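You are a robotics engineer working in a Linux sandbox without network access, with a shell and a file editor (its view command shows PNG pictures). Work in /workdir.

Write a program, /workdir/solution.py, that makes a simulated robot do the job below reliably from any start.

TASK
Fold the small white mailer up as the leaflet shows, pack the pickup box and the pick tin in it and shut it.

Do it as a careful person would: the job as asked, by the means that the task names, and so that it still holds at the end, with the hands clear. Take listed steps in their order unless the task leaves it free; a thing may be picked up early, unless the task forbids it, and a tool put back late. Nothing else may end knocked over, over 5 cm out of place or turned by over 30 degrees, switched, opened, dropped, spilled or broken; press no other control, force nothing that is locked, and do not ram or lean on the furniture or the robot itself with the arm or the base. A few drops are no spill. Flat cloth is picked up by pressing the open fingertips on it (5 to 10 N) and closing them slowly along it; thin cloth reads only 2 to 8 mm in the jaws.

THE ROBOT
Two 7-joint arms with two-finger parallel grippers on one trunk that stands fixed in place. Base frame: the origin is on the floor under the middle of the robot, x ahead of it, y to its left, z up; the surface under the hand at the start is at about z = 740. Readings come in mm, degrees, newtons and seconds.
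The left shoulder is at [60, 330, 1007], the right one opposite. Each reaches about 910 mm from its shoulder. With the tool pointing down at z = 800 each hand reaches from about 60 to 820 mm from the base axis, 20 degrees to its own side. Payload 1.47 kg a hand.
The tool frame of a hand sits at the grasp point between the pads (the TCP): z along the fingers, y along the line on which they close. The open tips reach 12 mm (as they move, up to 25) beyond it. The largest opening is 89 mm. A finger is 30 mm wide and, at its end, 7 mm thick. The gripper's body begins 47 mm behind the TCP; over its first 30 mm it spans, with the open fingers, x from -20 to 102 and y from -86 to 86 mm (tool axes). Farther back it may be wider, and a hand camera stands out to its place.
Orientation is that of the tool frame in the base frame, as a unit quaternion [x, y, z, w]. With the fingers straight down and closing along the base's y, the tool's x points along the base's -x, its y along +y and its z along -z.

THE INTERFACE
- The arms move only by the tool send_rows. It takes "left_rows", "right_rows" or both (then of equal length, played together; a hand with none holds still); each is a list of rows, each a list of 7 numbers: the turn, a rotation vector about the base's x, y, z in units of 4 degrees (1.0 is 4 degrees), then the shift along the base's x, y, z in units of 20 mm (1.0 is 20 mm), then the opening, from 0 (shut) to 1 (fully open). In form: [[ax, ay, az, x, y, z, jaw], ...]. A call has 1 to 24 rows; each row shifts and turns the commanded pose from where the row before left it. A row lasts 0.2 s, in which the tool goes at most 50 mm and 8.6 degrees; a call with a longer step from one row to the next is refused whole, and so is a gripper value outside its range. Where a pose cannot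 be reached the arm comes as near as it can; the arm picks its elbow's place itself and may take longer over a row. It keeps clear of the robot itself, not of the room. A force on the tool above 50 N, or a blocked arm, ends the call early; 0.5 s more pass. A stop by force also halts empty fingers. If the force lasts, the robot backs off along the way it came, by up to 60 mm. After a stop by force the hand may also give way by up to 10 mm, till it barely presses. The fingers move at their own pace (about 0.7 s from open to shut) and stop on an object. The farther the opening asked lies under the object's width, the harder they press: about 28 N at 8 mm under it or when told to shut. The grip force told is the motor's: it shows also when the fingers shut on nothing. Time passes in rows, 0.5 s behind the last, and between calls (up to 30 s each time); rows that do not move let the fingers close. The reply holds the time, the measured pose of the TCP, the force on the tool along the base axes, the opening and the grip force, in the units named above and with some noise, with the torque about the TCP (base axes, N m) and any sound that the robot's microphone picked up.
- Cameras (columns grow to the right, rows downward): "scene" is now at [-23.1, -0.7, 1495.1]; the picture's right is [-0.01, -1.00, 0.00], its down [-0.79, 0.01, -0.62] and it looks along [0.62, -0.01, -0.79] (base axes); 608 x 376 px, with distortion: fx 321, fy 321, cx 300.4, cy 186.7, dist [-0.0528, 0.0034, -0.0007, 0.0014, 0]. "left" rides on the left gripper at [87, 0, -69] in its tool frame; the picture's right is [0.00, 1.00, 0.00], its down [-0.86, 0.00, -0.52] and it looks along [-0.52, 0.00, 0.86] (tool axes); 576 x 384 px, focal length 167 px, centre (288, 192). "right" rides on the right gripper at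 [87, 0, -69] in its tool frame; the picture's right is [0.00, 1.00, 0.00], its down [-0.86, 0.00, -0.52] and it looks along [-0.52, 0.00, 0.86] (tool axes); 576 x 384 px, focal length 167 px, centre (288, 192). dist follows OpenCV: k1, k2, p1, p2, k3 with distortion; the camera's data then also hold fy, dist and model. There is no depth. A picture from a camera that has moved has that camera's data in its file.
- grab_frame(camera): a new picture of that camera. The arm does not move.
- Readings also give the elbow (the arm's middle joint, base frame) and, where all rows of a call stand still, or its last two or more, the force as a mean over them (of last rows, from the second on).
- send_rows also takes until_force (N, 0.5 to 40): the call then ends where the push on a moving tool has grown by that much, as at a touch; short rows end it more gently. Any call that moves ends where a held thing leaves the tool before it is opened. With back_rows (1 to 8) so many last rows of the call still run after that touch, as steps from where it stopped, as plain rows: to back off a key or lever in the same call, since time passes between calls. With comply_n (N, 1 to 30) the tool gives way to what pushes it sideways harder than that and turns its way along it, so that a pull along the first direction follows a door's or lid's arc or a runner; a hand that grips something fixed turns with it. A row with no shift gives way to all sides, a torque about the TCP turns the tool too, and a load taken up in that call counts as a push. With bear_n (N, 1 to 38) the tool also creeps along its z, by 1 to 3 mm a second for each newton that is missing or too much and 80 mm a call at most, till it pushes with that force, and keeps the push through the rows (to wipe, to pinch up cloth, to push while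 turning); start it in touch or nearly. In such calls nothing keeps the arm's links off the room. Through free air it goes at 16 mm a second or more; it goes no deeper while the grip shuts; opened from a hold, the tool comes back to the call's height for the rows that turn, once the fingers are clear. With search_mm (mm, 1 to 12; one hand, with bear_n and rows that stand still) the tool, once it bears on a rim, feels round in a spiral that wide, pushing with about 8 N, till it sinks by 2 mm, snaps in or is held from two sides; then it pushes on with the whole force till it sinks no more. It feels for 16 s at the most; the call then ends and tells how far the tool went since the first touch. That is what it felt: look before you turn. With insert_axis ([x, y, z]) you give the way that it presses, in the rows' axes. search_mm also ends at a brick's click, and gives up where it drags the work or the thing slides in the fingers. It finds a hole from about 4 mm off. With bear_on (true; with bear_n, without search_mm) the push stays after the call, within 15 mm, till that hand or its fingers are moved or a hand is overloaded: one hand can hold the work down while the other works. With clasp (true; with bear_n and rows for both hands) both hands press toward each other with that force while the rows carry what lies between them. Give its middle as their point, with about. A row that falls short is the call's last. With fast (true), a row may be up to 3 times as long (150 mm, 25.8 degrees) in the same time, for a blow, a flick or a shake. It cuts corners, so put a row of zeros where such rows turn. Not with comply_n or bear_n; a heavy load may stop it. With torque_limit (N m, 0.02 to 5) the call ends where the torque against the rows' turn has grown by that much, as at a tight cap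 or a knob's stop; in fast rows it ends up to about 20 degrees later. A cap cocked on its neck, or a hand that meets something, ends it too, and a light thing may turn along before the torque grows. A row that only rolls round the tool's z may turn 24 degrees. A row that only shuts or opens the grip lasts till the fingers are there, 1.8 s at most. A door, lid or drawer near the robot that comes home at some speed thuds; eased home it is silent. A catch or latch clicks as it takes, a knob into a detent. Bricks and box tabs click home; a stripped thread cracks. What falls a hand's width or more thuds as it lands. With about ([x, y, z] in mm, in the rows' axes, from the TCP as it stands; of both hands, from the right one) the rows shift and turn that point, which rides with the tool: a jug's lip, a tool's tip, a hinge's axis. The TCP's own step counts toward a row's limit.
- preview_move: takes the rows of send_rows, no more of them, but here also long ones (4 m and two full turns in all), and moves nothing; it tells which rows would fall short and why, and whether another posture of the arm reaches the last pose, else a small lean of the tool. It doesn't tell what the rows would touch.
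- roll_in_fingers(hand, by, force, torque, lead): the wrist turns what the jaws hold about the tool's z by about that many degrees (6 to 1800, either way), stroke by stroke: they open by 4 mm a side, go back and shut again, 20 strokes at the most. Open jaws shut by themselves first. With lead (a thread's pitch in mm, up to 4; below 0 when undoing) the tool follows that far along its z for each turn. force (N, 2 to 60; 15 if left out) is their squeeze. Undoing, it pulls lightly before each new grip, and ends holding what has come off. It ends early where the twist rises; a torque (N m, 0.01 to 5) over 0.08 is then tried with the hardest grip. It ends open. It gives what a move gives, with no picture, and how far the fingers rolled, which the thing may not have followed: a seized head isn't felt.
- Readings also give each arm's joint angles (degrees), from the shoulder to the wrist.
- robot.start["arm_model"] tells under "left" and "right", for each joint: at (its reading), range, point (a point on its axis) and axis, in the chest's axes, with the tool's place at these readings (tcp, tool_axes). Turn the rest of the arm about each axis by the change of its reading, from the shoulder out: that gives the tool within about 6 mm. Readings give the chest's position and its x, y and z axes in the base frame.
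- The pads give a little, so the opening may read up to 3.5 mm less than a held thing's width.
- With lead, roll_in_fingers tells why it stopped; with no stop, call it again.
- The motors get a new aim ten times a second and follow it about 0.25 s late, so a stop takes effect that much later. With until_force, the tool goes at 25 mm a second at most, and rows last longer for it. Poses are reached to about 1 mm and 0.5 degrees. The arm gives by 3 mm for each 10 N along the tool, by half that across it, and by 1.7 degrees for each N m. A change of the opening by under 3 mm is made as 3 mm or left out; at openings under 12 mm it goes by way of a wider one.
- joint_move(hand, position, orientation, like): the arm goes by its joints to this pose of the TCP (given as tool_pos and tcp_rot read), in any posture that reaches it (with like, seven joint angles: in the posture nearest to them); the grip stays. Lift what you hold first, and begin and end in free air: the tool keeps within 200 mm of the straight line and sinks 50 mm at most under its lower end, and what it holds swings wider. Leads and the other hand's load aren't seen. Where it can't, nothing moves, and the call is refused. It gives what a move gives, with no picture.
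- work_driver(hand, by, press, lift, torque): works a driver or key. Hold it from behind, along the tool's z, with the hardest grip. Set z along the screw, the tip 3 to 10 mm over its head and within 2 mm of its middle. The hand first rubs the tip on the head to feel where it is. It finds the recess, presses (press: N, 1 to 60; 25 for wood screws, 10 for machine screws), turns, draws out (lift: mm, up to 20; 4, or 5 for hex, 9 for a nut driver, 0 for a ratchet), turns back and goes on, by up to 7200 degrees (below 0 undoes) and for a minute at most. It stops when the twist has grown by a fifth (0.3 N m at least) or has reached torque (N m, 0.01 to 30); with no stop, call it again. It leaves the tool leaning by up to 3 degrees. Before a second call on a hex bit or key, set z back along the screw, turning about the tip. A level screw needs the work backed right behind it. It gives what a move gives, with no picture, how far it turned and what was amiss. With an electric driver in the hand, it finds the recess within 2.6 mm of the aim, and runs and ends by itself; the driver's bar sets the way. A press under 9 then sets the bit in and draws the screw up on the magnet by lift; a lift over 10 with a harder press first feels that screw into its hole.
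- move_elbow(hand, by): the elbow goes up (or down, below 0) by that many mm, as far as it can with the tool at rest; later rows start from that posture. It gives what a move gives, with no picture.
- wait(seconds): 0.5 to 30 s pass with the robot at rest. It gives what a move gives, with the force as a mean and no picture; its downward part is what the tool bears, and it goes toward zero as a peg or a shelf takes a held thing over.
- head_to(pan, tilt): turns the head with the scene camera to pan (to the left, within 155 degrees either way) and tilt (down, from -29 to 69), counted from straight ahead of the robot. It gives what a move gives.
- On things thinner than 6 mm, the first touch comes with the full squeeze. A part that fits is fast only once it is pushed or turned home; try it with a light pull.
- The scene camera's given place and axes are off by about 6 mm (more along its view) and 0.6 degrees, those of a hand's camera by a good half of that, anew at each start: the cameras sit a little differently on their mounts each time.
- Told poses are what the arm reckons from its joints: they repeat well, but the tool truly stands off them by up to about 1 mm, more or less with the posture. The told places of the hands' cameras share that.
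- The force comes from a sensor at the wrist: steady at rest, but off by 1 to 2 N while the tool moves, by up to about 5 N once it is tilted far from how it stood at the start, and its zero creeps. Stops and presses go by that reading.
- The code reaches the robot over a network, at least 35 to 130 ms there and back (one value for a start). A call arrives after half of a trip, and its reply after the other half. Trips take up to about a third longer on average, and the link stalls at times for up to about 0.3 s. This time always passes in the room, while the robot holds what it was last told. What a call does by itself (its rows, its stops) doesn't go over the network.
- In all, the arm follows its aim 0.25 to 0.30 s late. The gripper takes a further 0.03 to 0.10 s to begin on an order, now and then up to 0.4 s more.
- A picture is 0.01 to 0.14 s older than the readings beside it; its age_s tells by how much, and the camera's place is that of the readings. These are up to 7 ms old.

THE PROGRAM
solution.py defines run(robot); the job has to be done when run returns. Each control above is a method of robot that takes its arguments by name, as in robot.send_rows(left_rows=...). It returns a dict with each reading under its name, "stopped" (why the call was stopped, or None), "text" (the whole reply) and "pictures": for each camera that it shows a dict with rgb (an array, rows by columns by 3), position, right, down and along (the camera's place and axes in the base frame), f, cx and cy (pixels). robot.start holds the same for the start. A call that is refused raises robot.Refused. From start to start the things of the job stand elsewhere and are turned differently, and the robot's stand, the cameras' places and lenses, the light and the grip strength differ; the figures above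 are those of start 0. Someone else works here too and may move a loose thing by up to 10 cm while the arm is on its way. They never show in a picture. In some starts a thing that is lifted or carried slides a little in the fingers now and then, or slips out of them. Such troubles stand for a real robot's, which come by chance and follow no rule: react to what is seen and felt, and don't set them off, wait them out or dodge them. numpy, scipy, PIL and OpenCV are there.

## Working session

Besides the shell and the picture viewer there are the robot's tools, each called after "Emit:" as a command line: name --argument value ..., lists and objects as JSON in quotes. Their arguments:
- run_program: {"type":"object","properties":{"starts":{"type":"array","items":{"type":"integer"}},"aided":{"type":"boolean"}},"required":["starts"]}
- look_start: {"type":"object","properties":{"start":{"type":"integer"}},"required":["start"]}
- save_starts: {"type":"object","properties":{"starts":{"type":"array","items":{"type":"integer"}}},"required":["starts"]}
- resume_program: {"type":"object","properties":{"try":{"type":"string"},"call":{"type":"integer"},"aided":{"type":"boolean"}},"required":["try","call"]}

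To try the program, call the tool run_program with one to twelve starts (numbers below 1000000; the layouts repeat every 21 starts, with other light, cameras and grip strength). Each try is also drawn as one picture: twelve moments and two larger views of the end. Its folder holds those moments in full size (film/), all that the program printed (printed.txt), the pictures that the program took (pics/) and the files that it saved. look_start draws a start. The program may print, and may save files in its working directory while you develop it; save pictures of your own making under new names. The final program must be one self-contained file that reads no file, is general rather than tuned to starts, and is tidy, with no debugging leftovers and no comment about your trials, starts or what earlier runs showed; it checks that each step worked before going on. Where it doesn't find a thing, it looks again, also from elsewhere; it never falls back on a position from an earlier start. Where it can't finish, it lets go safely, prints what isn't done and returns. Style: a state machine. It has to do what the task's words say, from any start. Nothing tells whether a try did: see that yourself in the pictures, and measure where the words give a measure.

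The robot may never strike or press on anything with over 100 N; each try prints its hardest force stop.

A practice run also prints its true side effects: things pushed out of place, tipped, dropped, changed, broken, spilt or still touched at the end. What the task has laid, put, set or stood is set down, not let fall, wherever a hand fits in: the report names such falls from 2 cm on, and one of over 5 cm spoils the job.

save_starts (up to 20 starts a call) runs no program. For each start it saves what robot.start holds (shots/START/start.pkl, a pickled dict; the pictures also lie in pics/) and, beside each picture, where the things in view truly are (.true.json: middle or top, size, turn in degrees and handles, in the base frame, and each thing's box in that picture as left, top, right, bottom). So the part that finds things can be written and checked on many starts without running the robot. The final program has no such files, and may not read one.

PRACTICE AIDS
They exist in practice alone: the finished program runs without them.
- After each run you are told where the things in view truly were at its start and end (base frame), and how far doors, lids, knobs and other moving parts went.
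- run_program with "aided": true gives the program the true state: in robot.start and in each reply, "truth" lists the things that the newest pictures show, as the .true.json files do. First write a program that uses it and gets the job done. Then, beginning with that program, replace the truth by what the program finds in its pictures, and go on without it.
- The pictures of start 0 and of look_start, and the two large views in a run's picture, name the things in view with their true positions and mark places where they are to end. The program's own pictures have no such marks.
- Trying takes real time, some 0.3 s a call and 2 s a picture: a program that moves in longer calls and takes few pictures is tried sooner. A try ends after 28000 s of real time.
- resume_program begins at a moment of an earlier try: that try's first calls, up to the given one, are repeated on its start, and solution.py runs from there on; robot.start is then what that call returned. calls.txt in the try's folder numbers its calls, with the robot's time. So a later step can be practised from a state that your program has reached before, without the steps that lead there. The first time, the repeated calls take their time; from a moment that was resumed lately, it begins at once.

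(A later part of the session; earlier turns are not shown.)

View /workdir/v/a.png

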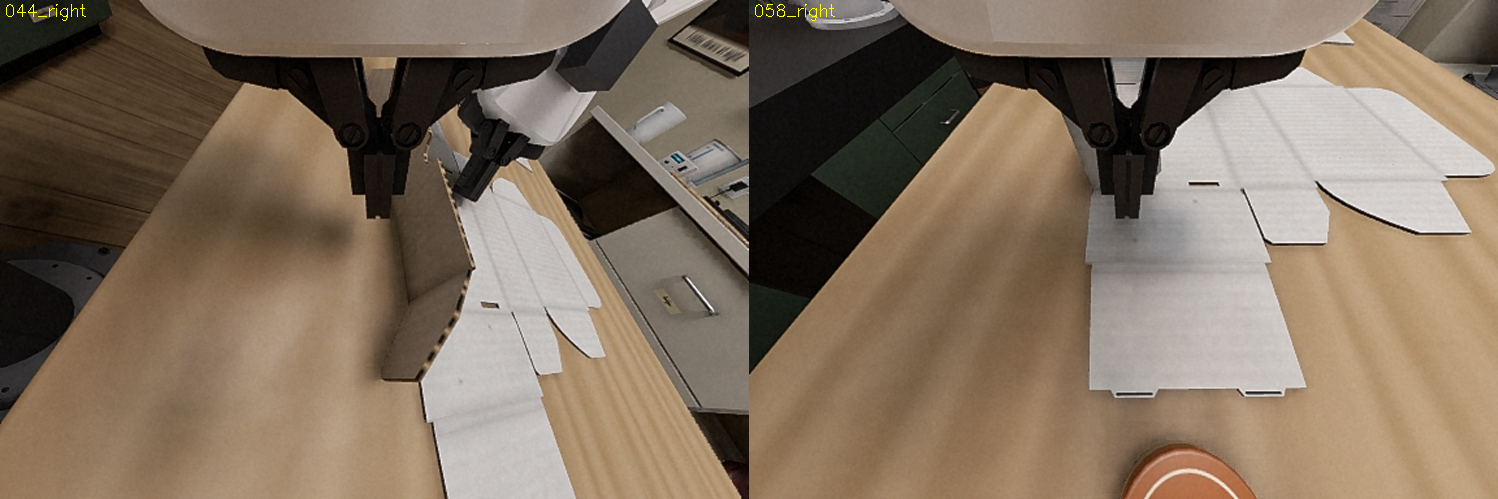

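```bash
cd /workdir && ls && cat lib.py
```

```text
e1.py
fitc.py
geo.py
kin.py
lib.py
mont.py
ortho.py
pics
runs
shots
show.py
solution.py
start0
t.py
v
import numpy as np, cv2, math
from scipy.spatial.transform import Rotation as Rot
np.set_printoptions(precision=1,suppress=True,linewidth=200)
def A(*a): return np.array(a,float)
def unit(v): v=np.asarray(v,float); return v/np.linalg.norm(v)
def rotv(axis,deg): return Rot.from_rotvec(unit(axis)*math.radians(deg)).as_matrix()
def sind(a): return math.sin(math.radians(a))
def cosd(a): return math.cos(math.radians(a))
X,Y,Z=np.eye(3)
def ori(z,x):
    z=unit(z); x=unit(np.asarray(x,float)-z*np.dot(x,z)); return np.column_stack([x,np.cross(z,x),z])
DOWN=ori(-Z,-X)
H=('left','right')
TIP=24.
class Bot:
    """poses are those of the shut finger tips, in the work frame"""
    def __init__(s,robot):
        s.r=robot; s.last=robot.start
        s.o=np.zeros(3); s.F=np.eye(3)
        s.p={};s.R={}
        for h in H: s.sync(h)
        s.j={h:s.last[h+'_width']/89 for h in H}
    def sync(s,h): s.p[h]=np.array(s.last[h+'_tool_pos'],float); s.R[h]=Rot.from_quat(s.last[h+'_tcp_rot']).as_matrix()
    def frame(s,o,yaw): s.o=np.array(o,float); s.F=rotv(Z,yaw)
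    def tow(s,p,R): return s.F.T@(p+TIP*R[:,2]-s.o), s.F.T@R
    def cmd(s,h): return s.tow(s.p[h],s.R[h])
    def meas(s,h): return s.tow(np.array(s.last[h+'_tool_pos'],float),Rot.from_quat(s.last[h+'_tcp_rot']).as_matrix())
    def force(s,h): return s.F.T@np.array(s.last[h+'_contact_force'],float)
    def path(s,ways,mm=40,deg=7,**kw):
        """ways: list of {hand:(tip,R,jaw)}"""
        hs=[h for h in H if any(h in w for w in ways)]
        cur={h:(*s.cmd(h),s.j[h]) for h in hs}; seq=[]
        for w in ways:
            n=1;G={}
            for h in hs:
                g=list(w.get(h,()))+[None]*3; p0,R0,j0=cur[h]
                p=p0 if g[0] is None else np.asarray(g[0],float); R=R0 if g[1] is None else g[1]; j=j0 if g[2] is None else g[2]
                rv=Rot.from_matrix(R@R0.T).as_rotvec(); G[h]=(p0,R0,p-p0,rv,j); cur[h]=(p,R,j)
                n=max(n,math.ceil(np.linalg.norm(p-p0)/w.get('mm',mm)-1e-6),math.ceil(np.degrees(np.linalg.norm(rv))/deg-1e-6))
            n=max(n,w.get('n',1))
            for k in range(1,n+1): seq.append({h:(g[0]+g[2]*k/n,Rot.from_rotvec(g[3]*k/n).as_matrix()@g[1],g[4]) for h,g in G.items()})
        for i in range(0,len(seq),24):
            rows={h+'_rows':[] for h in hs}
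            for w in seq[i:i+24]:
                for h in hs:
                    R=s.F@w[h][1]; p=s.o+s.F@w[h][0]-TIP*R[:,2]
                    rows[h+'_rows'].append([float(x) for x in (*np.degrees(Rot.from_matrix(R@s.R[h].T).as_rotvec())/4,*(p-s.p[h])/20,min(1,max(0,w[h][2])))])
                    s.p[h],s.R[h],s.j[h]=p,R,w[h][2]
            s.last=s.r.send_rows(**rows,**kw)
            s.record()
            extra=[l for l in s.last['text'].split('\n') if not l.startswith(('time_s','left_','right_','chest','stops so far','head pan','left joints','right joints'))]
            extra=[l.replace('the force on the tool changed by as much as was asked; the commanded pose now lies on the row\'s line, as far along as the tool got','touch') for l in extra]
            if extra: print('   >>',' | '.join(extra)[:300])
            if s.last['stopped']:
                for h in hs: s.sync(h)
                if 'until_force' not in kw: s.log('FORCE'); raise SystemExit
                break
        for h in hs:
            e=np.linalg.norm(s.meas(h)[0]-s.cmd(h)[0])
            if e>6+1.5*np.linalg.norm(s.force(h)): print('   SHORT',h,round(e,1)); s.sync(h)
        return s.last
    def record(s):
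        import pickle
        with open('rec.pkl','ab') as f: pickle.dump((dict(s.p),dict(s.R),{k:v for k,v in s.last.items() if k not in('pictures','text')}),f)
    def go(s,h,p=None,R=None,j=None,**kw): return s.path([{h:(p,R,j)}],**kw)
    def by(s,h,d,**kw): return s.go(h,s.cmd(h)[0]+np.asarray(d,float),**kw)
    def log(s,tag='',hs=H,k=()):
        f=lambda v:','.join('%.1f'%x for x in v)
        T=s.truth(s.last,None)
        print(tag,*[f"|{h[0]} {f(s.meas(h)[0])} F{f(s.force(h))}" for h in hs],*[f'{x}={T.get(x)}' for x in k])
    def snap(s,c,tag=''):
        r=s.r.grab_frame(camera=c); s.truth(r,tag); return r['pictures'][c]
    def truth(s,r,tag=''):
        T=r.get('truth') or []
        if isinstance(T,dict): T=T['things']
        out={}
        for t in T:
            n=t['name']
            if n=='small white mailer': out['M']='%d,%d,%d/%d/%d'%(*t['centre'],t['yaw']+90,t['tilt'])
            elif 'mailer' in n and 'now' in t: out[''.join(w[0] for w in n.split()[3:]) if 'tuck' not in n else 'tuck']=t['now']
        if tag is not None: print('   T',tag,' '.join(f'{k}={v}' for k,v in sorted(out.items()) if k=='M' or abs(v)>.5))
        s.T={t['name']:t for t in T}
        return out
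class Arm:
    """Kinematics of one arm in the base frame."""
    def __init__(s,start,h):
        m=start['arm_model'][h]; c=np.array(start['chest position'],float); C=np.array(start['chest axes'],float).T
        s.q0=np.array(m['at'],float); s.lim=np.array(m['range'],float)
        s.pt=np.array(m['point'])@C.T+c; s.ax=np.array([unit(a) for a in m['axis']])@C.T
        s.tcp=C@m['tcp']+c; s.R0=Rot.from_matrix(C@np.array(m['tool_axes']).T).as_matrix(); s.side=1 if h=='left' else -1
    def fk(s,q):
        R=np.eye(3); t=np.zeros(3); P=np.zeros((7,3)); W=np.zeros((7,3))
        for i in range(7):
            P[i]=R@s.pt[i]+t; W[i]=R@s.ax[i]
            Q=cv2.Rodrigues(W[i]*math.radians(q[i]-s.q0[i]))[0]
            R=Q@R; t=Q@(t-P[i])+P[i]
        return R@s.tcp+t,R@s.R0,P,W
    def ik(s,p,R,q,rest=None,n=60):
        q=np.array(q,float)
        for k in range(n):
            t,Q,P,W=s.fk(q)
            e=np.r_[(p-t)/300,cv2.Rodrigues(R@Q.T)[0].ravel()]
            J=np.vstack([np.cross(W,t-P).T/300,W.T])
            Ji=J.T@np.linalg.inv(J@J.T+1e-3*np.eye(6)); d=Ji@e
            if rest is not None and k<n-15: d+=(np.eye(7)-Ji@J)@np.radians(rest-q)*.3
            elif np.abs(e).max()<1e-3: break
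            q=np.clip(q+np.degrees(d*min(1,.4/(np.abs(d).max()+1e-9))),s.lim[:,0]+2,s.lim[:,1]-2)
        return q,np.linalg.norm(e)*300
def jmove(b,h,tip,R,q7=None):
    a=Arm(b.r.start,h); Rb=b.F@R; p=b.o+b.F@np.asarray(tip,float)-TIP*Rb[:,2]
    best=None
    for s7 in (-120,0,120) if q7 is None else (q7,):
        rest=A(15,20,15,90,0,70,s7)
        q,e=a.ik(p,Rb,rest,rest=np.r_[rest[:6],s7])
        c=e*10+np.abs(q-rest)[:6].sum()+max(0,abs(q[6])-150)*3
        if best is None or c<best[0]: best=(c,q,e)
    b.last=b.r.joint_move(hand=h,position=[float(x) for x in p],orientation=[float(x) for x in Rot.from_matrix(Rb).as_quat()],like=[float(x) for x in best[1]])
    b.sync(h)
def home(b):
    for h,s in (('left',1),('right',-1)):
        jmove(b,h,b.F.T@(A(430,300*s,980)-b.o),b.F.T@ori(-Z,Y*s))
def reach(w): return math.sqrt(55**2-(w/2-8.5)**2)-54.3
def at(P,R,w,y,x=0):
    """pose that puts the point (x,y) of the plane of the finger ends at P"""
    return (np.asarray(P,float)-R@A(x,y,reach(w)),R,w/89)
STIFF=A(430,520,800,800,400,400,400)
def comp(b,h):
    if not hasattr(b,'arms'): b.arms={k:Arm(b.r.start,k) for k in H}
    t,Q,P,W=b.arms[h].fk(b.last[h+'_joint angles']); J=b.F.T@np.cross(W,t+TIP*Q[:,2]-P).T/1000
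    return (J/STIFF)@J.T*1000
def press(b,h,F,n=2,tol=1.5):
    for i in range(n):
        d=np.asarray(F,float)-b.force(h)
        if np.linalg.norm(d)<tol: break
        b.by(h,-comp(b,h)@d,mm=5)
def frame_true(b):
    b.truth(b.last,None); m=b.T['small white mailer']; b.frame((m['centre'][0],m['centre'][1],740),m['yaw']+90)
def touch(P,n,R,w=0):
    """pose in which the shut tip rests at P on a face with outward normal n"""
    n=unit(n); a,c=R[:,0]@n,R[:,1]@n
    k=15*math.tanh(5*a)*R[:,0]+7*math.tanh(5*c)*R[:,1]
    k=k+n*(15*abs(a)+7*abs(c)-k@n)
    return (np.asarray(P,float)+k,R,0)
```

```bash
cd /workdir && cat e1.py && cat show.py && ls runs* 2>/dev/null | head -50; cat shots/20/pics/*scene*.true.json | head -150
```

```text
def run(robot):
    b=Bot(robot); frame_true(b); R=['right']; K=('fw','rfe')
    R0=ori(-Z,-Y)
    def arc(t,r=36):
        d=A(sind(t),-cosd(t),0); n=A(-cosd(t),-sind(t),0)
        return touch(A(-57,-85,25)+r*d+1.5*n,n,R0)
    b.path([{'right':((-100,-50,75),R0)},{'right':(arc(-55)[0]+A(0,0,50),)},{'right':arc(-55)}]); b.log('',k=K)
    t0=-55
    for top,back in ((45,-20),(90,10),(135,40),(175,60)):
        b.path([{'right':arc(t)} for t in np.linspace(t0,top,9)],mm=12); b.log(f'at{top}',R,K)
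        t0=back
        b.path([{'right':arc(t)} for t in np.linspace(top,t0,7)],mm=16); b.log(f' rest',R,K+('M',))
    b.snap('right')
import sys,glob,cv2,numpy as np,os
# usage: show.py [run] pattern... ; montage of the pictures of a run
args=sys.argv[1:]
runs=sorted(glob.glob('/workdir/runs/*'))
run=runs[-1]
if args and args[0].startswith('r='): run=[r for r in runs if os.path.basename(r).startswith(args[0][2:])][-1]; args=args[1:]
sc=1.0; cols=3
if args and args[0].startswith('s='): sc=float(args[0][2:]); args=args[1:]
if args and args[0].startswith('c='): cols=int(args[0][2:]); args=args[1:]
fs=[f for f in sorted(glob.glob(run+'/pics/*.png')) if not os.path.basename(f).startswith('000')]
print(run,[os.path.basename(f)[:-4] for f in fs])
if args: fs=eval('fs['+args[0]+']') if ':' in args[0] else [fs[int(i)] for i in args[0].split(',')]
ims=[]
for f in fs:
    im=cv2.imread(f)
    if 'scene' in f: im=cv2.resize(im[70:262,160:448],None,fx=2,fy=2,interpolation=cv2.INTER_CUBIC)
    else: im=im[::-1,::-1].copy()
    im=cv2.resize(im,None,fx=sc,fy=sc,interpolation=cv2.INTER_CUBIC if sc>1 else cv2.INTER_AREA)
    cv2.putText(im,os.path.basename(f)[:-4],(4,16),0,.55,(0,255,255),1); ims.append(im)
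cols=min(cols,len(ims))
while len(ims)%cols: ims.append(np.zeros_like(ims[0]))
cv2.imwrite('/workdir/v/a.png',np.vstack([np.hstack(ims[i:i+cols]) for i in range(0,len(ims),cols)]))
003_start0
004_start20
005_start20
006_start20
007_start20
008_start20
009_start20
010_start20
011_start20
012_start20
013_start20
014_start13
014_start20
015_start13
015_start20
016_start20
{"time_s": 0.0, "things": [{"name": "small white mailer", "centre": [563.0, 43.0, 741.0], "size": [176.0, 108.0, 3.0], "yaw": -90.0, "tilt": 0, "foot_top_z": [740.0, 743.0], "box": [304, 180, 357, 212]}, {"name": "pickup box", "centre": [575.0, 418.0, 749.0], "size": [92.0, 42.0, 19.0], "yaw": -91.0, "tilt": 0, "foot_top_z": [740.0, 759.0], "box": [222, 167, 249, 181]}, {"name": "small white mailer inside", "top": [567.0, 43.0, 743.0], "size": [132.0, 81.0], "yaw": -90.0}, {"name": "pick tin", "centre": [580.0, -210.0, 748.0], "size": [50.0, 50.0, 16.0], "yaw": 0.0, "tilt": 0, "foot_top_z": [740.0, 756.0], "box": [395, 197, 410, 211]}, {"name": "small white mailer right front ear", "centre": [481.0, -66.0, 741.0], "handles": [[485.0, -84.0, 741.0]], "moves": "turns", "axis": [-1.0, 0.0, 0.0], "pivot": [479.0, -42.0, 741.0], "now": -0.0, "shut_open": [90.0, 0.0], "box": [351, 213, 367, 228]}, {"name": "small white mailer right wall top", "centre": [563.0, -108.0, 741.0], "moves": "turns", "axis": [-1.0, 0.0, 0.0], "pivot": [563.0, -105.0, 741.0], "now": 0.0, "shut_open": [90.0, 0.0], "box": [371, 192, 375, 216]}, {"name": "small white mailer right outer wall", "centre": [563.0, -75.0, 741.0], "moves": "turns", "axis": [-1.0, 0.0, 0.0], "pivot": [563.0, -46.0, 741.0], "now": -0.0, "shut_open": [90.0, 0.0], "box": [354, 189, 373, 216]}, {"name": "small white mailer right inner wall", "centre": [563.0, -140.0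, 741.0], "handles": [[563.0, -162.0, 741.0]], "moves": "turns", "axis": [-1.0, 0.0, 0.0], "pivot": [563.0, -111.0, 741.0], "now": 0.0, "shut_open": [90.0, 0.0], "box": [373, 192, 391, 218]}, {"name": "small white mailer front wall", "centre": [479.0, 43.0, 741.0], "moves": "turns", "axis": [0.0, 1.0, 0.0], "pivot": [509.0, 43.0, 741.0], "now": 0.0, "shut_open": [90.0, 0.0], "box": [301, 203, 353, 227]}, {"name": "small white mailer right back ear", "centre": [645.0, -66.0, 741.0], "handles": [[641.0, -84.0, 741.0]], "moves": "turns", "axis": [-1.0, 0.0, 0.0], "pivot": [647.0, -42.0, 741.0], "now": 0.0, "shut_open": [90.0, 0.0], "box": [356, 178, 370, 190]}, {"name": "small white mailer left front ear", "centre": [480.0, 151.0, 741.0], "handles": [[484.0, 169.0, 741.0]], "moves": "turns", "axis": [1.0, 0.0, 0.0], "pivot": [478.0, 127.0, 741.0], "now": -0.0, "shut_open": [90.0, 0.0], "box": [289, 201, 305, 216]}, {"name": "small white mailer back wall", "centre": [646.0, 43.0, 741.0], "moves": "turns", "axis": [0.0, -1.0, 0.0], "pivot": [617.0, 43.0, 741.0], "now": -0.0, "shut_open": [90.0, 0.0], "box": [311, 169, 358, 189]}, {"name": "small white mailer left inner wall", "centre": [562.0, 226.0, 741.0], "handles": [[562.0, 247.0, 741.0]], "moves": "turns", "axis": [1.0, 0.0, 0.0], "pivot": [562.0, 197.0, 741.0], "now": 0.0, "shut_open": [90.0, 0.0], "box": [271, 176, 293, 199]}, {"name": "small white mailer left wall top", "centre": [562.0, 194.0, 741.0], "moves": "turns", "axis": [1.0, 0.0, 0.0], "pivot": [562.0, 190.0, 741.0], "now": 0.0, "shut_open": [90.0, 0.0], "box": [287, 178, 295, 199]}, {"name": "small white mailer left outer wall", "centre": [562.0, 161.0, 741.0], "moves": "turns", "axis": [1.0, 0.0, 0.0], "pivot": [562.0, 131.0, 741.0], "now": -0.0, "shut_open":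 [90.0, 0.0], "box": [288, 178, 310, 203]}, {"name": "small white mailer right lid wing", "centre": [729.0, -55.0, 741.0], "handles": [[740.0, -76.0, 741.0]], "moves": "turns", "axis": [-1.0, 0.0, 0.0], "pivot": [727.0, -34.0, 741.0], "now": 0.0, "shut_open": [90.0, 0.0], "box": [356, 159, 370, 177]}]}
```

View /workdir/start0/pics/000_scene.png

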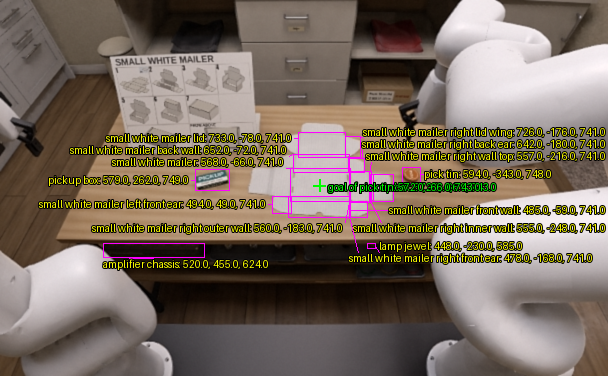

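```bash
cd /workdir && ls v pics runs/016_start20 runs/016_start20/pics; cat runs/016_start20/printed.txt; cat runs/015_start20/printed.txt | head -60; python3 -c "
import pickle
s=pickle.load(open('shots/20/start.pkl','rb')); print(s.keys()); print(s['arm_model'])"
```

```text
pics:

runs/016_start20:
calls.txt
film
film.png
pics
printed.txt
rec.pkl
solution.py

runs/016_start20/pics:
044_right.json
044_right.png
058_right.json
058_right.png

v:
a.png
b.png
m0.png
m1.png
 |l 33.7,35.9,9.6 F1.2,1.5,14.6 |r -93.3,-89.5,25.9 F0.7,0.1,-0.2 fw=83.8 rfe=-32.7
at45 |r -38.9,-126.8,25.6 F-0.8,-0.7,0.1 fw=90.5 rfe=41.6
 rest |r -77.7,-104.7,25.5 F0.2,-0.3,-0.1 fw=84.0 rfe=6.1 M=572,43,741/5/0
at90 |r -20.6,-101.4,25.3 F-0.3,-1.1,0.4 fw=89.1 rfe=89.6
 rest |r -59.9,-131.2,25.2 F0.1,-0.0,0.0 fw=83.6 rfe=44.0 M=572,43,741/5/0
at135 |r -23.3,-74.9,25.3 F0.6,-0.5,0.4 fw=83.8 rfe=133.8
 rest |r -41.6,-128.3,25.8 F0.2,0.2,0.3 fw=81.0 rfe=68.0 M=572,43,741/5/0
at175 |r -43.5,-56.1,25.8 F2.4,-1.3,0.4 fw=78.5 rfe=172.0
 rest |r -33.4,-119.6,25.7 F0.2,0.2,0.1 fw=78.7 rfe=90.1 M=571,43,741/5/0
   T  M=571,43,741/5/0 fw=78.7 lfe=-31.8 rfe=90.0
 |l 20.9,-16.0,9.9 F-2.4,1.3,6.1 |r -125.1,-27.5,-0.2 F-0.9,-0.5,3.9
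hold |l 20.8,-15.9,9.6 F3.6,-0.8,23.3 |r -125.1,-27.5,-0.1 F-0.7,-0.4,4.1 M=563,43,741/0/0
touch |r -119.8,-27.0,-0.3 F-8.9,-1.9,7.7
push |l 21.2,-15.8,9.7 F4.6,-1.1,22.6 |r -117.9,-27.7,0.2 F-13.9,-0.4,2.4 M=564,43,741/1/0
 arc3 |r -117.4,-27.9,4.2 F-14.2,-1.4,-0.2 fw=4.2
 arc8 |r -116.2,-28.1,9.4 F-14.5,-1.6,-0.2 fw=9.3
 arc15 |r -115.0,-28.1,15.3 F-13.7,-1.2,-0.5 fw=15.3
 arc25 |r -110.8,-28.0,26.0 F-11.8,-1.7,1.3 fw=26.5
 arc35 |r -105.5,-28.0,34.8 F-10.3,-2.1,2.6 fw=36.7
 arc45 |r -98.8,-27.9,42.5 F-8.2,-0.9,2.7 fw=46.5
 arc55 |r -87.0,-28.0,49.6 F-0.1,-0.1,0.1 fw=22.7
 off |r -131.8,-27.7,41.6 F0.2,-0.2,-0.1 fw=22.7 M=564,43,741/1/0
at90 |r -62.5,-45.0,51.0 F-3.9,-1.2,8.8 fw=78.7
 rest |r -98.2,-46.1,18.8 F0.8,-0.1,-1.8 fw=38.2 M=572,43,741/5/0
at130 |r -28.9,-41.8,47.4 F0.9,1.9,11.2 fw=113.6
 rest |r -91.4,-46.4,28.6 F0.7,-0.1,-2.1 fw=55.4 M=572,43,741/5/0
at160 |r -19.0,-45.0,24.8 F-5.6,-1.6,11.1 fw=140.3
 rest |r -86.2,-46.4,34.0 F0.4,-0.5,-1.0 fw=71.6 M=572,43,741/5/0
at180 |r -13.6,-44.0,16.6 F-6.6,-3.4,20.5 fw=154.8
 rest |r -81.4,-46.1,37.9 F0.8,-0.3,-0.9 fw=83.8 M=572,43,741/5/0
   T  M=572,43,741/5/0 fw=83.8 lfe=-32.7 rfe=-32.7
dict_keys(['stopped', 'text', 'time_s', 'left_tool_pos', 'left_tcp_rot', 'left_contact_force', 'left_moment', 'left_width', 'left_grip_force', 'left_joint angles', 'left_elbow', 'right_tool_pos', 'right_tcp_rot', 'right_contact_force', 'right_moment', 'right_width', 'right_grip_force', 'right_joint angles', 'right_elbow', 'chest position', 'chest axes', 'head pan, tilt', 'pictures', 'arm_model'])
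{'left': {'at': [58.91, -37.69, -32.97, 124.67, -19.44, 88.41, -147.72], 'range': [[-175.0, 175.0], [-116.0, 118.0], [-175.0, 175.0], [-3.0, 181.0], [-175.0, 175.0], [-95.0, 178.0], [-175.0, 175.0]], 'point': [[60.0, 330.0, 0.0], [60.0, 330.0, 0.0], [-32.5, 483.4, 231.9], [9.9, 468.3, 258.8], [314.9, 306.1, 322.2], [314.9, 306.1, 322.2], [379.0, 265.5, 225.1]], 'axis': [[0.0, 0.0, -1.0], [0.8563, 0.5164, 0.0], [0.3158, -0.5236, -0.7913], [0.496, 0.802, -0.3328], [-0.8449, 0.5342, 0.0282], [0.5344, 0.8452, -0.0001], [0.0005, -0.0002, 1.0]], 'slides': [False, False, False, False, False, False, False], 'tcp': [379.0, 265.5, 75.3], 'tool_axes': [[-1.0, 0.0004, 0.0005], [0.0004, 1.0, 0.0002], [-0.0005, 0.0002, -1.0]]}, 'right': {'at': [30.47, -4.71, 0.09, 109.47, -0.04, 75.37, -149.59], 'range': [[-175.0, 175.0], [-116.0, 118.0], [-175.0, 175.0], [-3.0, 181.0], [-175.0, 175.0], [-95.0, 178.0], [-175.0, 175.0]], 'point': [[60.0, -330.0, 0.0], [60.0, -330.0, 0.0], [39.3, -342.2, 292.0], [84.3, -315.6, 296.3], [386.5, -137.1, 284.0], [386.5, -137.1, 284.0], [451.8, -98.6, 186.8]], 'axis': [[0.0, 0.0, 1.0], [-0.5072, 0.8619, 0.0], [-0.0707, -0.0416, 0.9966], [-0.5086, 0.861, -0.0001], [0.8326, 0.4917, -0.2549], [-0.5087, 0.8609, -0.0008], [-0.0016, -0.0019, -1.0]], 'slides': [False, False, False, False, False, False, False], 'tcp': [451.5, -98.9, 37.0], 'tool_axes': [[-1.0, -0.003, 0.0016], [-0.003, 1.0, -0.0019], [-0.0016, -0.0019, -1.0]]}}
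```

```bash
cd /workdir && cat geo.py | head -60; cat > t.py <<'E'
import json,glob,pickle,numpy as np
for s in range(21):
    T={}
    for f in glob.glob(f'shots/{s}/pics/*.true.json'):
        for t in json.load(open(f))['things']: T[t['name']]=t
    m=T.get('small white mailer');b=T.get('pickup box');t=T.get('pick tin')
    g=lambda m:None if m is None else (m['centre'][:2],m['yaw'])
    print(s,(m['centre'][:2],(m['yaw']+90+180)%360-180) if m else None,g(b),g(t),[ (k,v.get('centre',v.get('top'))) for k,v in T.items() if 'mailer' not in k and 'pick' not in k][:4])
E
python3 t.py
```

```text
import json, numpy as np, collections
D=collections.defaultdict(list)
for s in range(21):
    T={}
    for c in ('scene','left','right'):
        for t in json.load(open(f'shots/{s}/pics/000_{c}.true.json'))['things']: T[t['name']]=t
    m=T['small white mailer']; a=np.radians(m['yaw']+90); R=np.array([[np.cos(a),np.sin(a),0],[-np.sin(a),np.cos(a),0],[0,0,1]]); o=np.array(m['centre'])*[1,1,0]
    for n,t in T.items():
        if 'axis' in t and 'mailer' in n:
            D[n].append(np.r_[R@(t['centre']-o),R@(t['pivot']-o),R@t['axis'],R@(t.get('handles',[t['centre']])[0]-o),t['shut_open'],t['now']])
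        if 'leaflet' in n: print(s,t)
np.set_printoptions(precision=1,suppress=True,linewidth=200)
for n in sorted(D): print(n[19:].ljust(20),len(D[n]),np.mean(D[n],0))
0 ([568.0, -66.0], -4.0) ([579.0, 262.0], -73.0) ([594.0, -343.0], -3.0) [('lamp jewel', [448.0, -230.0, 585.0]), ('amplifier chassis', [520.0, 455.0, 624.0])]
1 ([601.0, -127.0], 10.0) ([706.0, 223.0], -77.0) ([650.0, -378.0], 11.0) []
2 ([598.0, 25.0], -23.0) ([598.0, 282.0], -78.0) ([583.0, -277.0], 15.0) []
3 ([604.0, -25.0], 6.0) ([601.0, 291.0], -113.0) ([610.0, -289.0], 17.0) [('lamp jewel', [498.0, -180.0, 585.0])]
4 ([460.0, -77.0], 21.0) ([501.0, 240.0], -112.0) ([542.0, -350.0], 16.0) []
5 ([603.0, -8.0], 21.0) ([653.0, 334.0], -101.0) ([602.0, -258.0], -9.0) []
6 ([613.0, -157.0], 48.0) ([624.0, 210.0], -84.0) ([610.0, -398.0], 17.0) [('amplifier chassis', [570.0, 405.0, 624.0])]
7 ([574.0, -57.0], -5.0) ([635.0, 258.0], -74.0) ([640.0, -342.0], 30.0) []
8 ([488.0, -56.0], -20.0) ([550.0, 235.0], -75.0) ([503.0, -335.0], 15.0) []
9 ([599.0, -135.0], 0.0) ([603.0, 231.0], -111.0) ([622.0, -406.0], 3.0) []
10 ([592.0, -48.0], -29.0) ([627.0, 282.0], -71.0) ([619.0, -276.0], 34.0) [('preamp valve', [498.0, 195.0, 608.0])]
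11 ([477.0, 61.0], 15.0) ([517.0, 435.0], -95.0) ([517.0, -207.0], 10.0) [('amplifier chassis', [470.0, 605.0, 624.0])]
12 ([585.0, -64.0], -23.0) ([581.0, 257.0], -89.0) ([560.0, -340.0], 17.0) []
13 ([545.0, 4.0], -5.0) ([581.0, 384.0], -105.0) ([580.0, -260.0], 0.0) []
14 ([568.0, 80.0], -123.0) ([577.0, 349.0], -105.0) ([569.0, -256.0], 1.0) []
15 ([492.0, -144.0], 37.0) ([542.0, 209.0], -119.0) ([509.0, -405.0], 17.0) []
16 ([471.0, -55.0], -7.0) ([539.0, 278.0], -98.0) ([532.0, -305.0], 9.0) []
17 ([554.0, -9.0], -17.0) ([599.0, 374.0], -75.0) ([591.0, -258.0], 11.0) []
18 ([511.0, -25.0], -9.0) ([515.0, 314.0], -84.0) ([503.0, -298.0], -18.0) []
19 ([569.0, -111.0], 8.0) ([610.0, 199.0], -77.0) ([636.0, -392.0], 12.0) []
20 ([563.0, 43.0], 0.0) ([575.0, 418.0], -91.0) ([580.0, -210.0], 0.0) []
```

```bash
cd /workdir && cat > top.py <<'E'
import json,glob,pickle,numpy as np,cv2,sys
def proj(pic,P):
    Rm=np.array([pic['right'],pic['down'],pic['along']]); c=(P-np.array(pic['position']))@Rm.T
    x,y=c[...,0]/c[...,2],c[...,1]/c[...,2]
    d=pic.get('dist')
    if d is not None:
        k1,k2,p1,p2,k3=d; r=x*x+y*y; s=1+k1*r+k2*r*r+k3*r**3
        x,y=x*s+2*p1*x*y+p2*(r+2*x*x),y*s+p1*(r+2*y*y)+2*p2*x*y
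    return pic['cx']+pic['f']*x,pic['cy']+pic.get('fy',pic['f'])*y
if __name__=='__main__':
    ims=[]
    for s in range(21):
        st=pickle.load(open(f'shots/{s}/start.pkl','rb')); p=st['pictures']['scene']
        xs=np.arange(1100,200,-4.);ys=np.arange(800,-800,-4.)
        P=np.stack([*np.meshgrid(xs,ys,indexing='ij'),np.full((len(xs),len(ys)),741.)],-1)
        u,v=proj(p,P); im=cv2.remap(p['rgb'][...,::-1].copy(),u.astype('f4'),v.astype('f4'),cv2.INTER_LINEAR)
        for x in range(300,1100,100): cv2.line(im,(0,(1100-x)//4),(8 if x!=500 else 20,(1100-x)//4),(0,255,255))
        cv2.drawMarker(im,(200,150),(0,0,255),cv2.MARKER_CROSS,10)
        cv2.putText(im,str(s),(24,16),0,.55,(0,255,255),1); ims.append(im)
    ims+= [ims[0]*0]*3
    cv2.imwrite('v/a.png',np.vstack([np.hstack(ims[i:i+4]) for i in range(0,24,4)]))
E
python3 top.py
```

```text
(no output)
```

View /workdir/v/a.png

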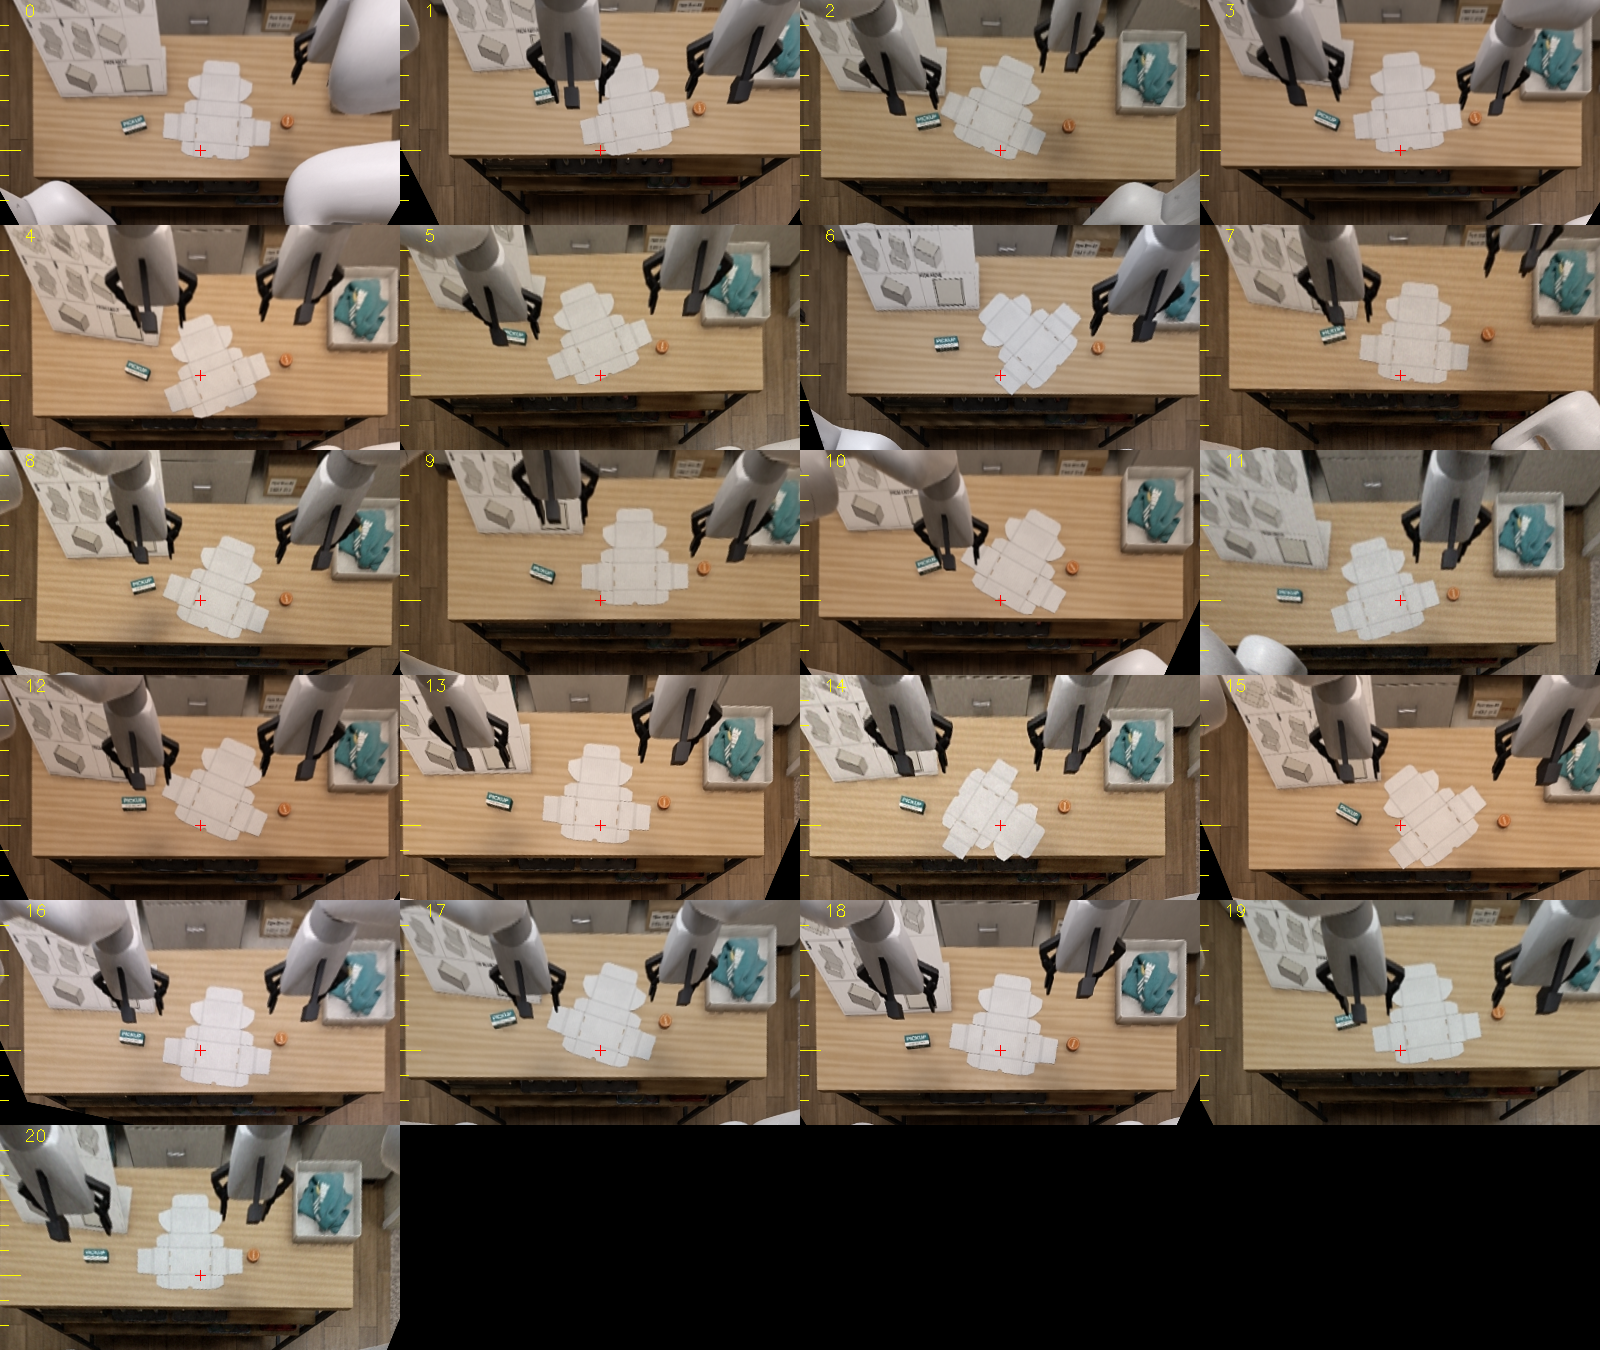

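```bash
cd /workdir
cat > t.py <<'E'
import pickle,numpy as np,cv2
from top import proj
for s in range(21):
    st=pickle.load(open(f'shots/{s}/start.pkl','rb')); p=st['pictures']['scene']
    g=cv2.GaussianBlur(p['rgb'][...,0].astype('f4'),(0,0),.7)
    best=[]
    ys=np.arange(-400,400,8.); xs=np.arange(250,600,1.)
    for a in np.arange(-8,8.1,.5):
        P=np.stack([xs[:,None]+ys[None]*np.tan(np.radians(a)),ys[None]+0*xs[:,None],np.full((len(xs),len(ys)),740.)],-1)
        u,v=proj(p,P); im=cv2.remap(g,u.astype('f4'),v.astype('f4'),cv2.INTER_LINEAR)
        d=np.median(im[8:]-im[:-8],1); best.append((d.max(),xs[d.argmax()+4],a))
    print(s,max(best),end=' | ')
E
python3 t.py
```

```text
0 (np.float32(92.53201), np.float64(393.0), np.float64(0.0)) | 1 (np.float32(92.81419), np.float64(484.0), np.float64(0.0)) | 2 (np.float32(78.09263), np.float64(388.0), np.float64(0.5)) | 3 (np.float32(88.3327), np.float64(439.0), np.float64(0.0)) | 4 (np.float32(85.35857), np.float64(341.0), np.float64(0.0)) | 5 (np.float32(91.68735), np.float64(432.0), np.float64(-1.0)) | 6 (np.float32(95.08681), np.float64(427.0), np.float64(0.0)) | 7 (np.float32(84.44698), np.float64(442.0), np.float64(0.5)) | 8 (np.float32(89.89202), np.float64(331.0), np.float64(0.5)) | 9 (np.float32(81.21805), np.float64(425.0), np.float64(0.0)) | 10 (np.float32(93.417206), np.float64(431.0), np.float64(0.5)) | 11 (np.float32(87.74826), np.float64(327.0), np.float64(-0.5)) | 12 (np.float32(89.10812), np.float64(378.0), np.float64(0.0)) | 13 (np.float32(102.44172), np.float64(382.0), np.float64(0.0)) | 14 (np.float32(92.86134), np.float64(379.0), np.float64(0.0)) | 15 (np.float32(95.095245), np.float64(328.0), np.float64(-0.5)) | 16 (np.float32(93.31241), np.float64(333.0), np.float64(-0.5)) | 17 (np.float32(83.59181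), np.float64(394.0), np.float64(0.0)) | 18 (np.float32(97.59777), np.float64(343.0), np.float64(0.0)) | 19 (np.float32(87.41148), np.float64(429.0), np.float64(-0.5)) | 20 (np.float32(90.12392), np.float64(376.0), np.float64(0.5)) | 
```

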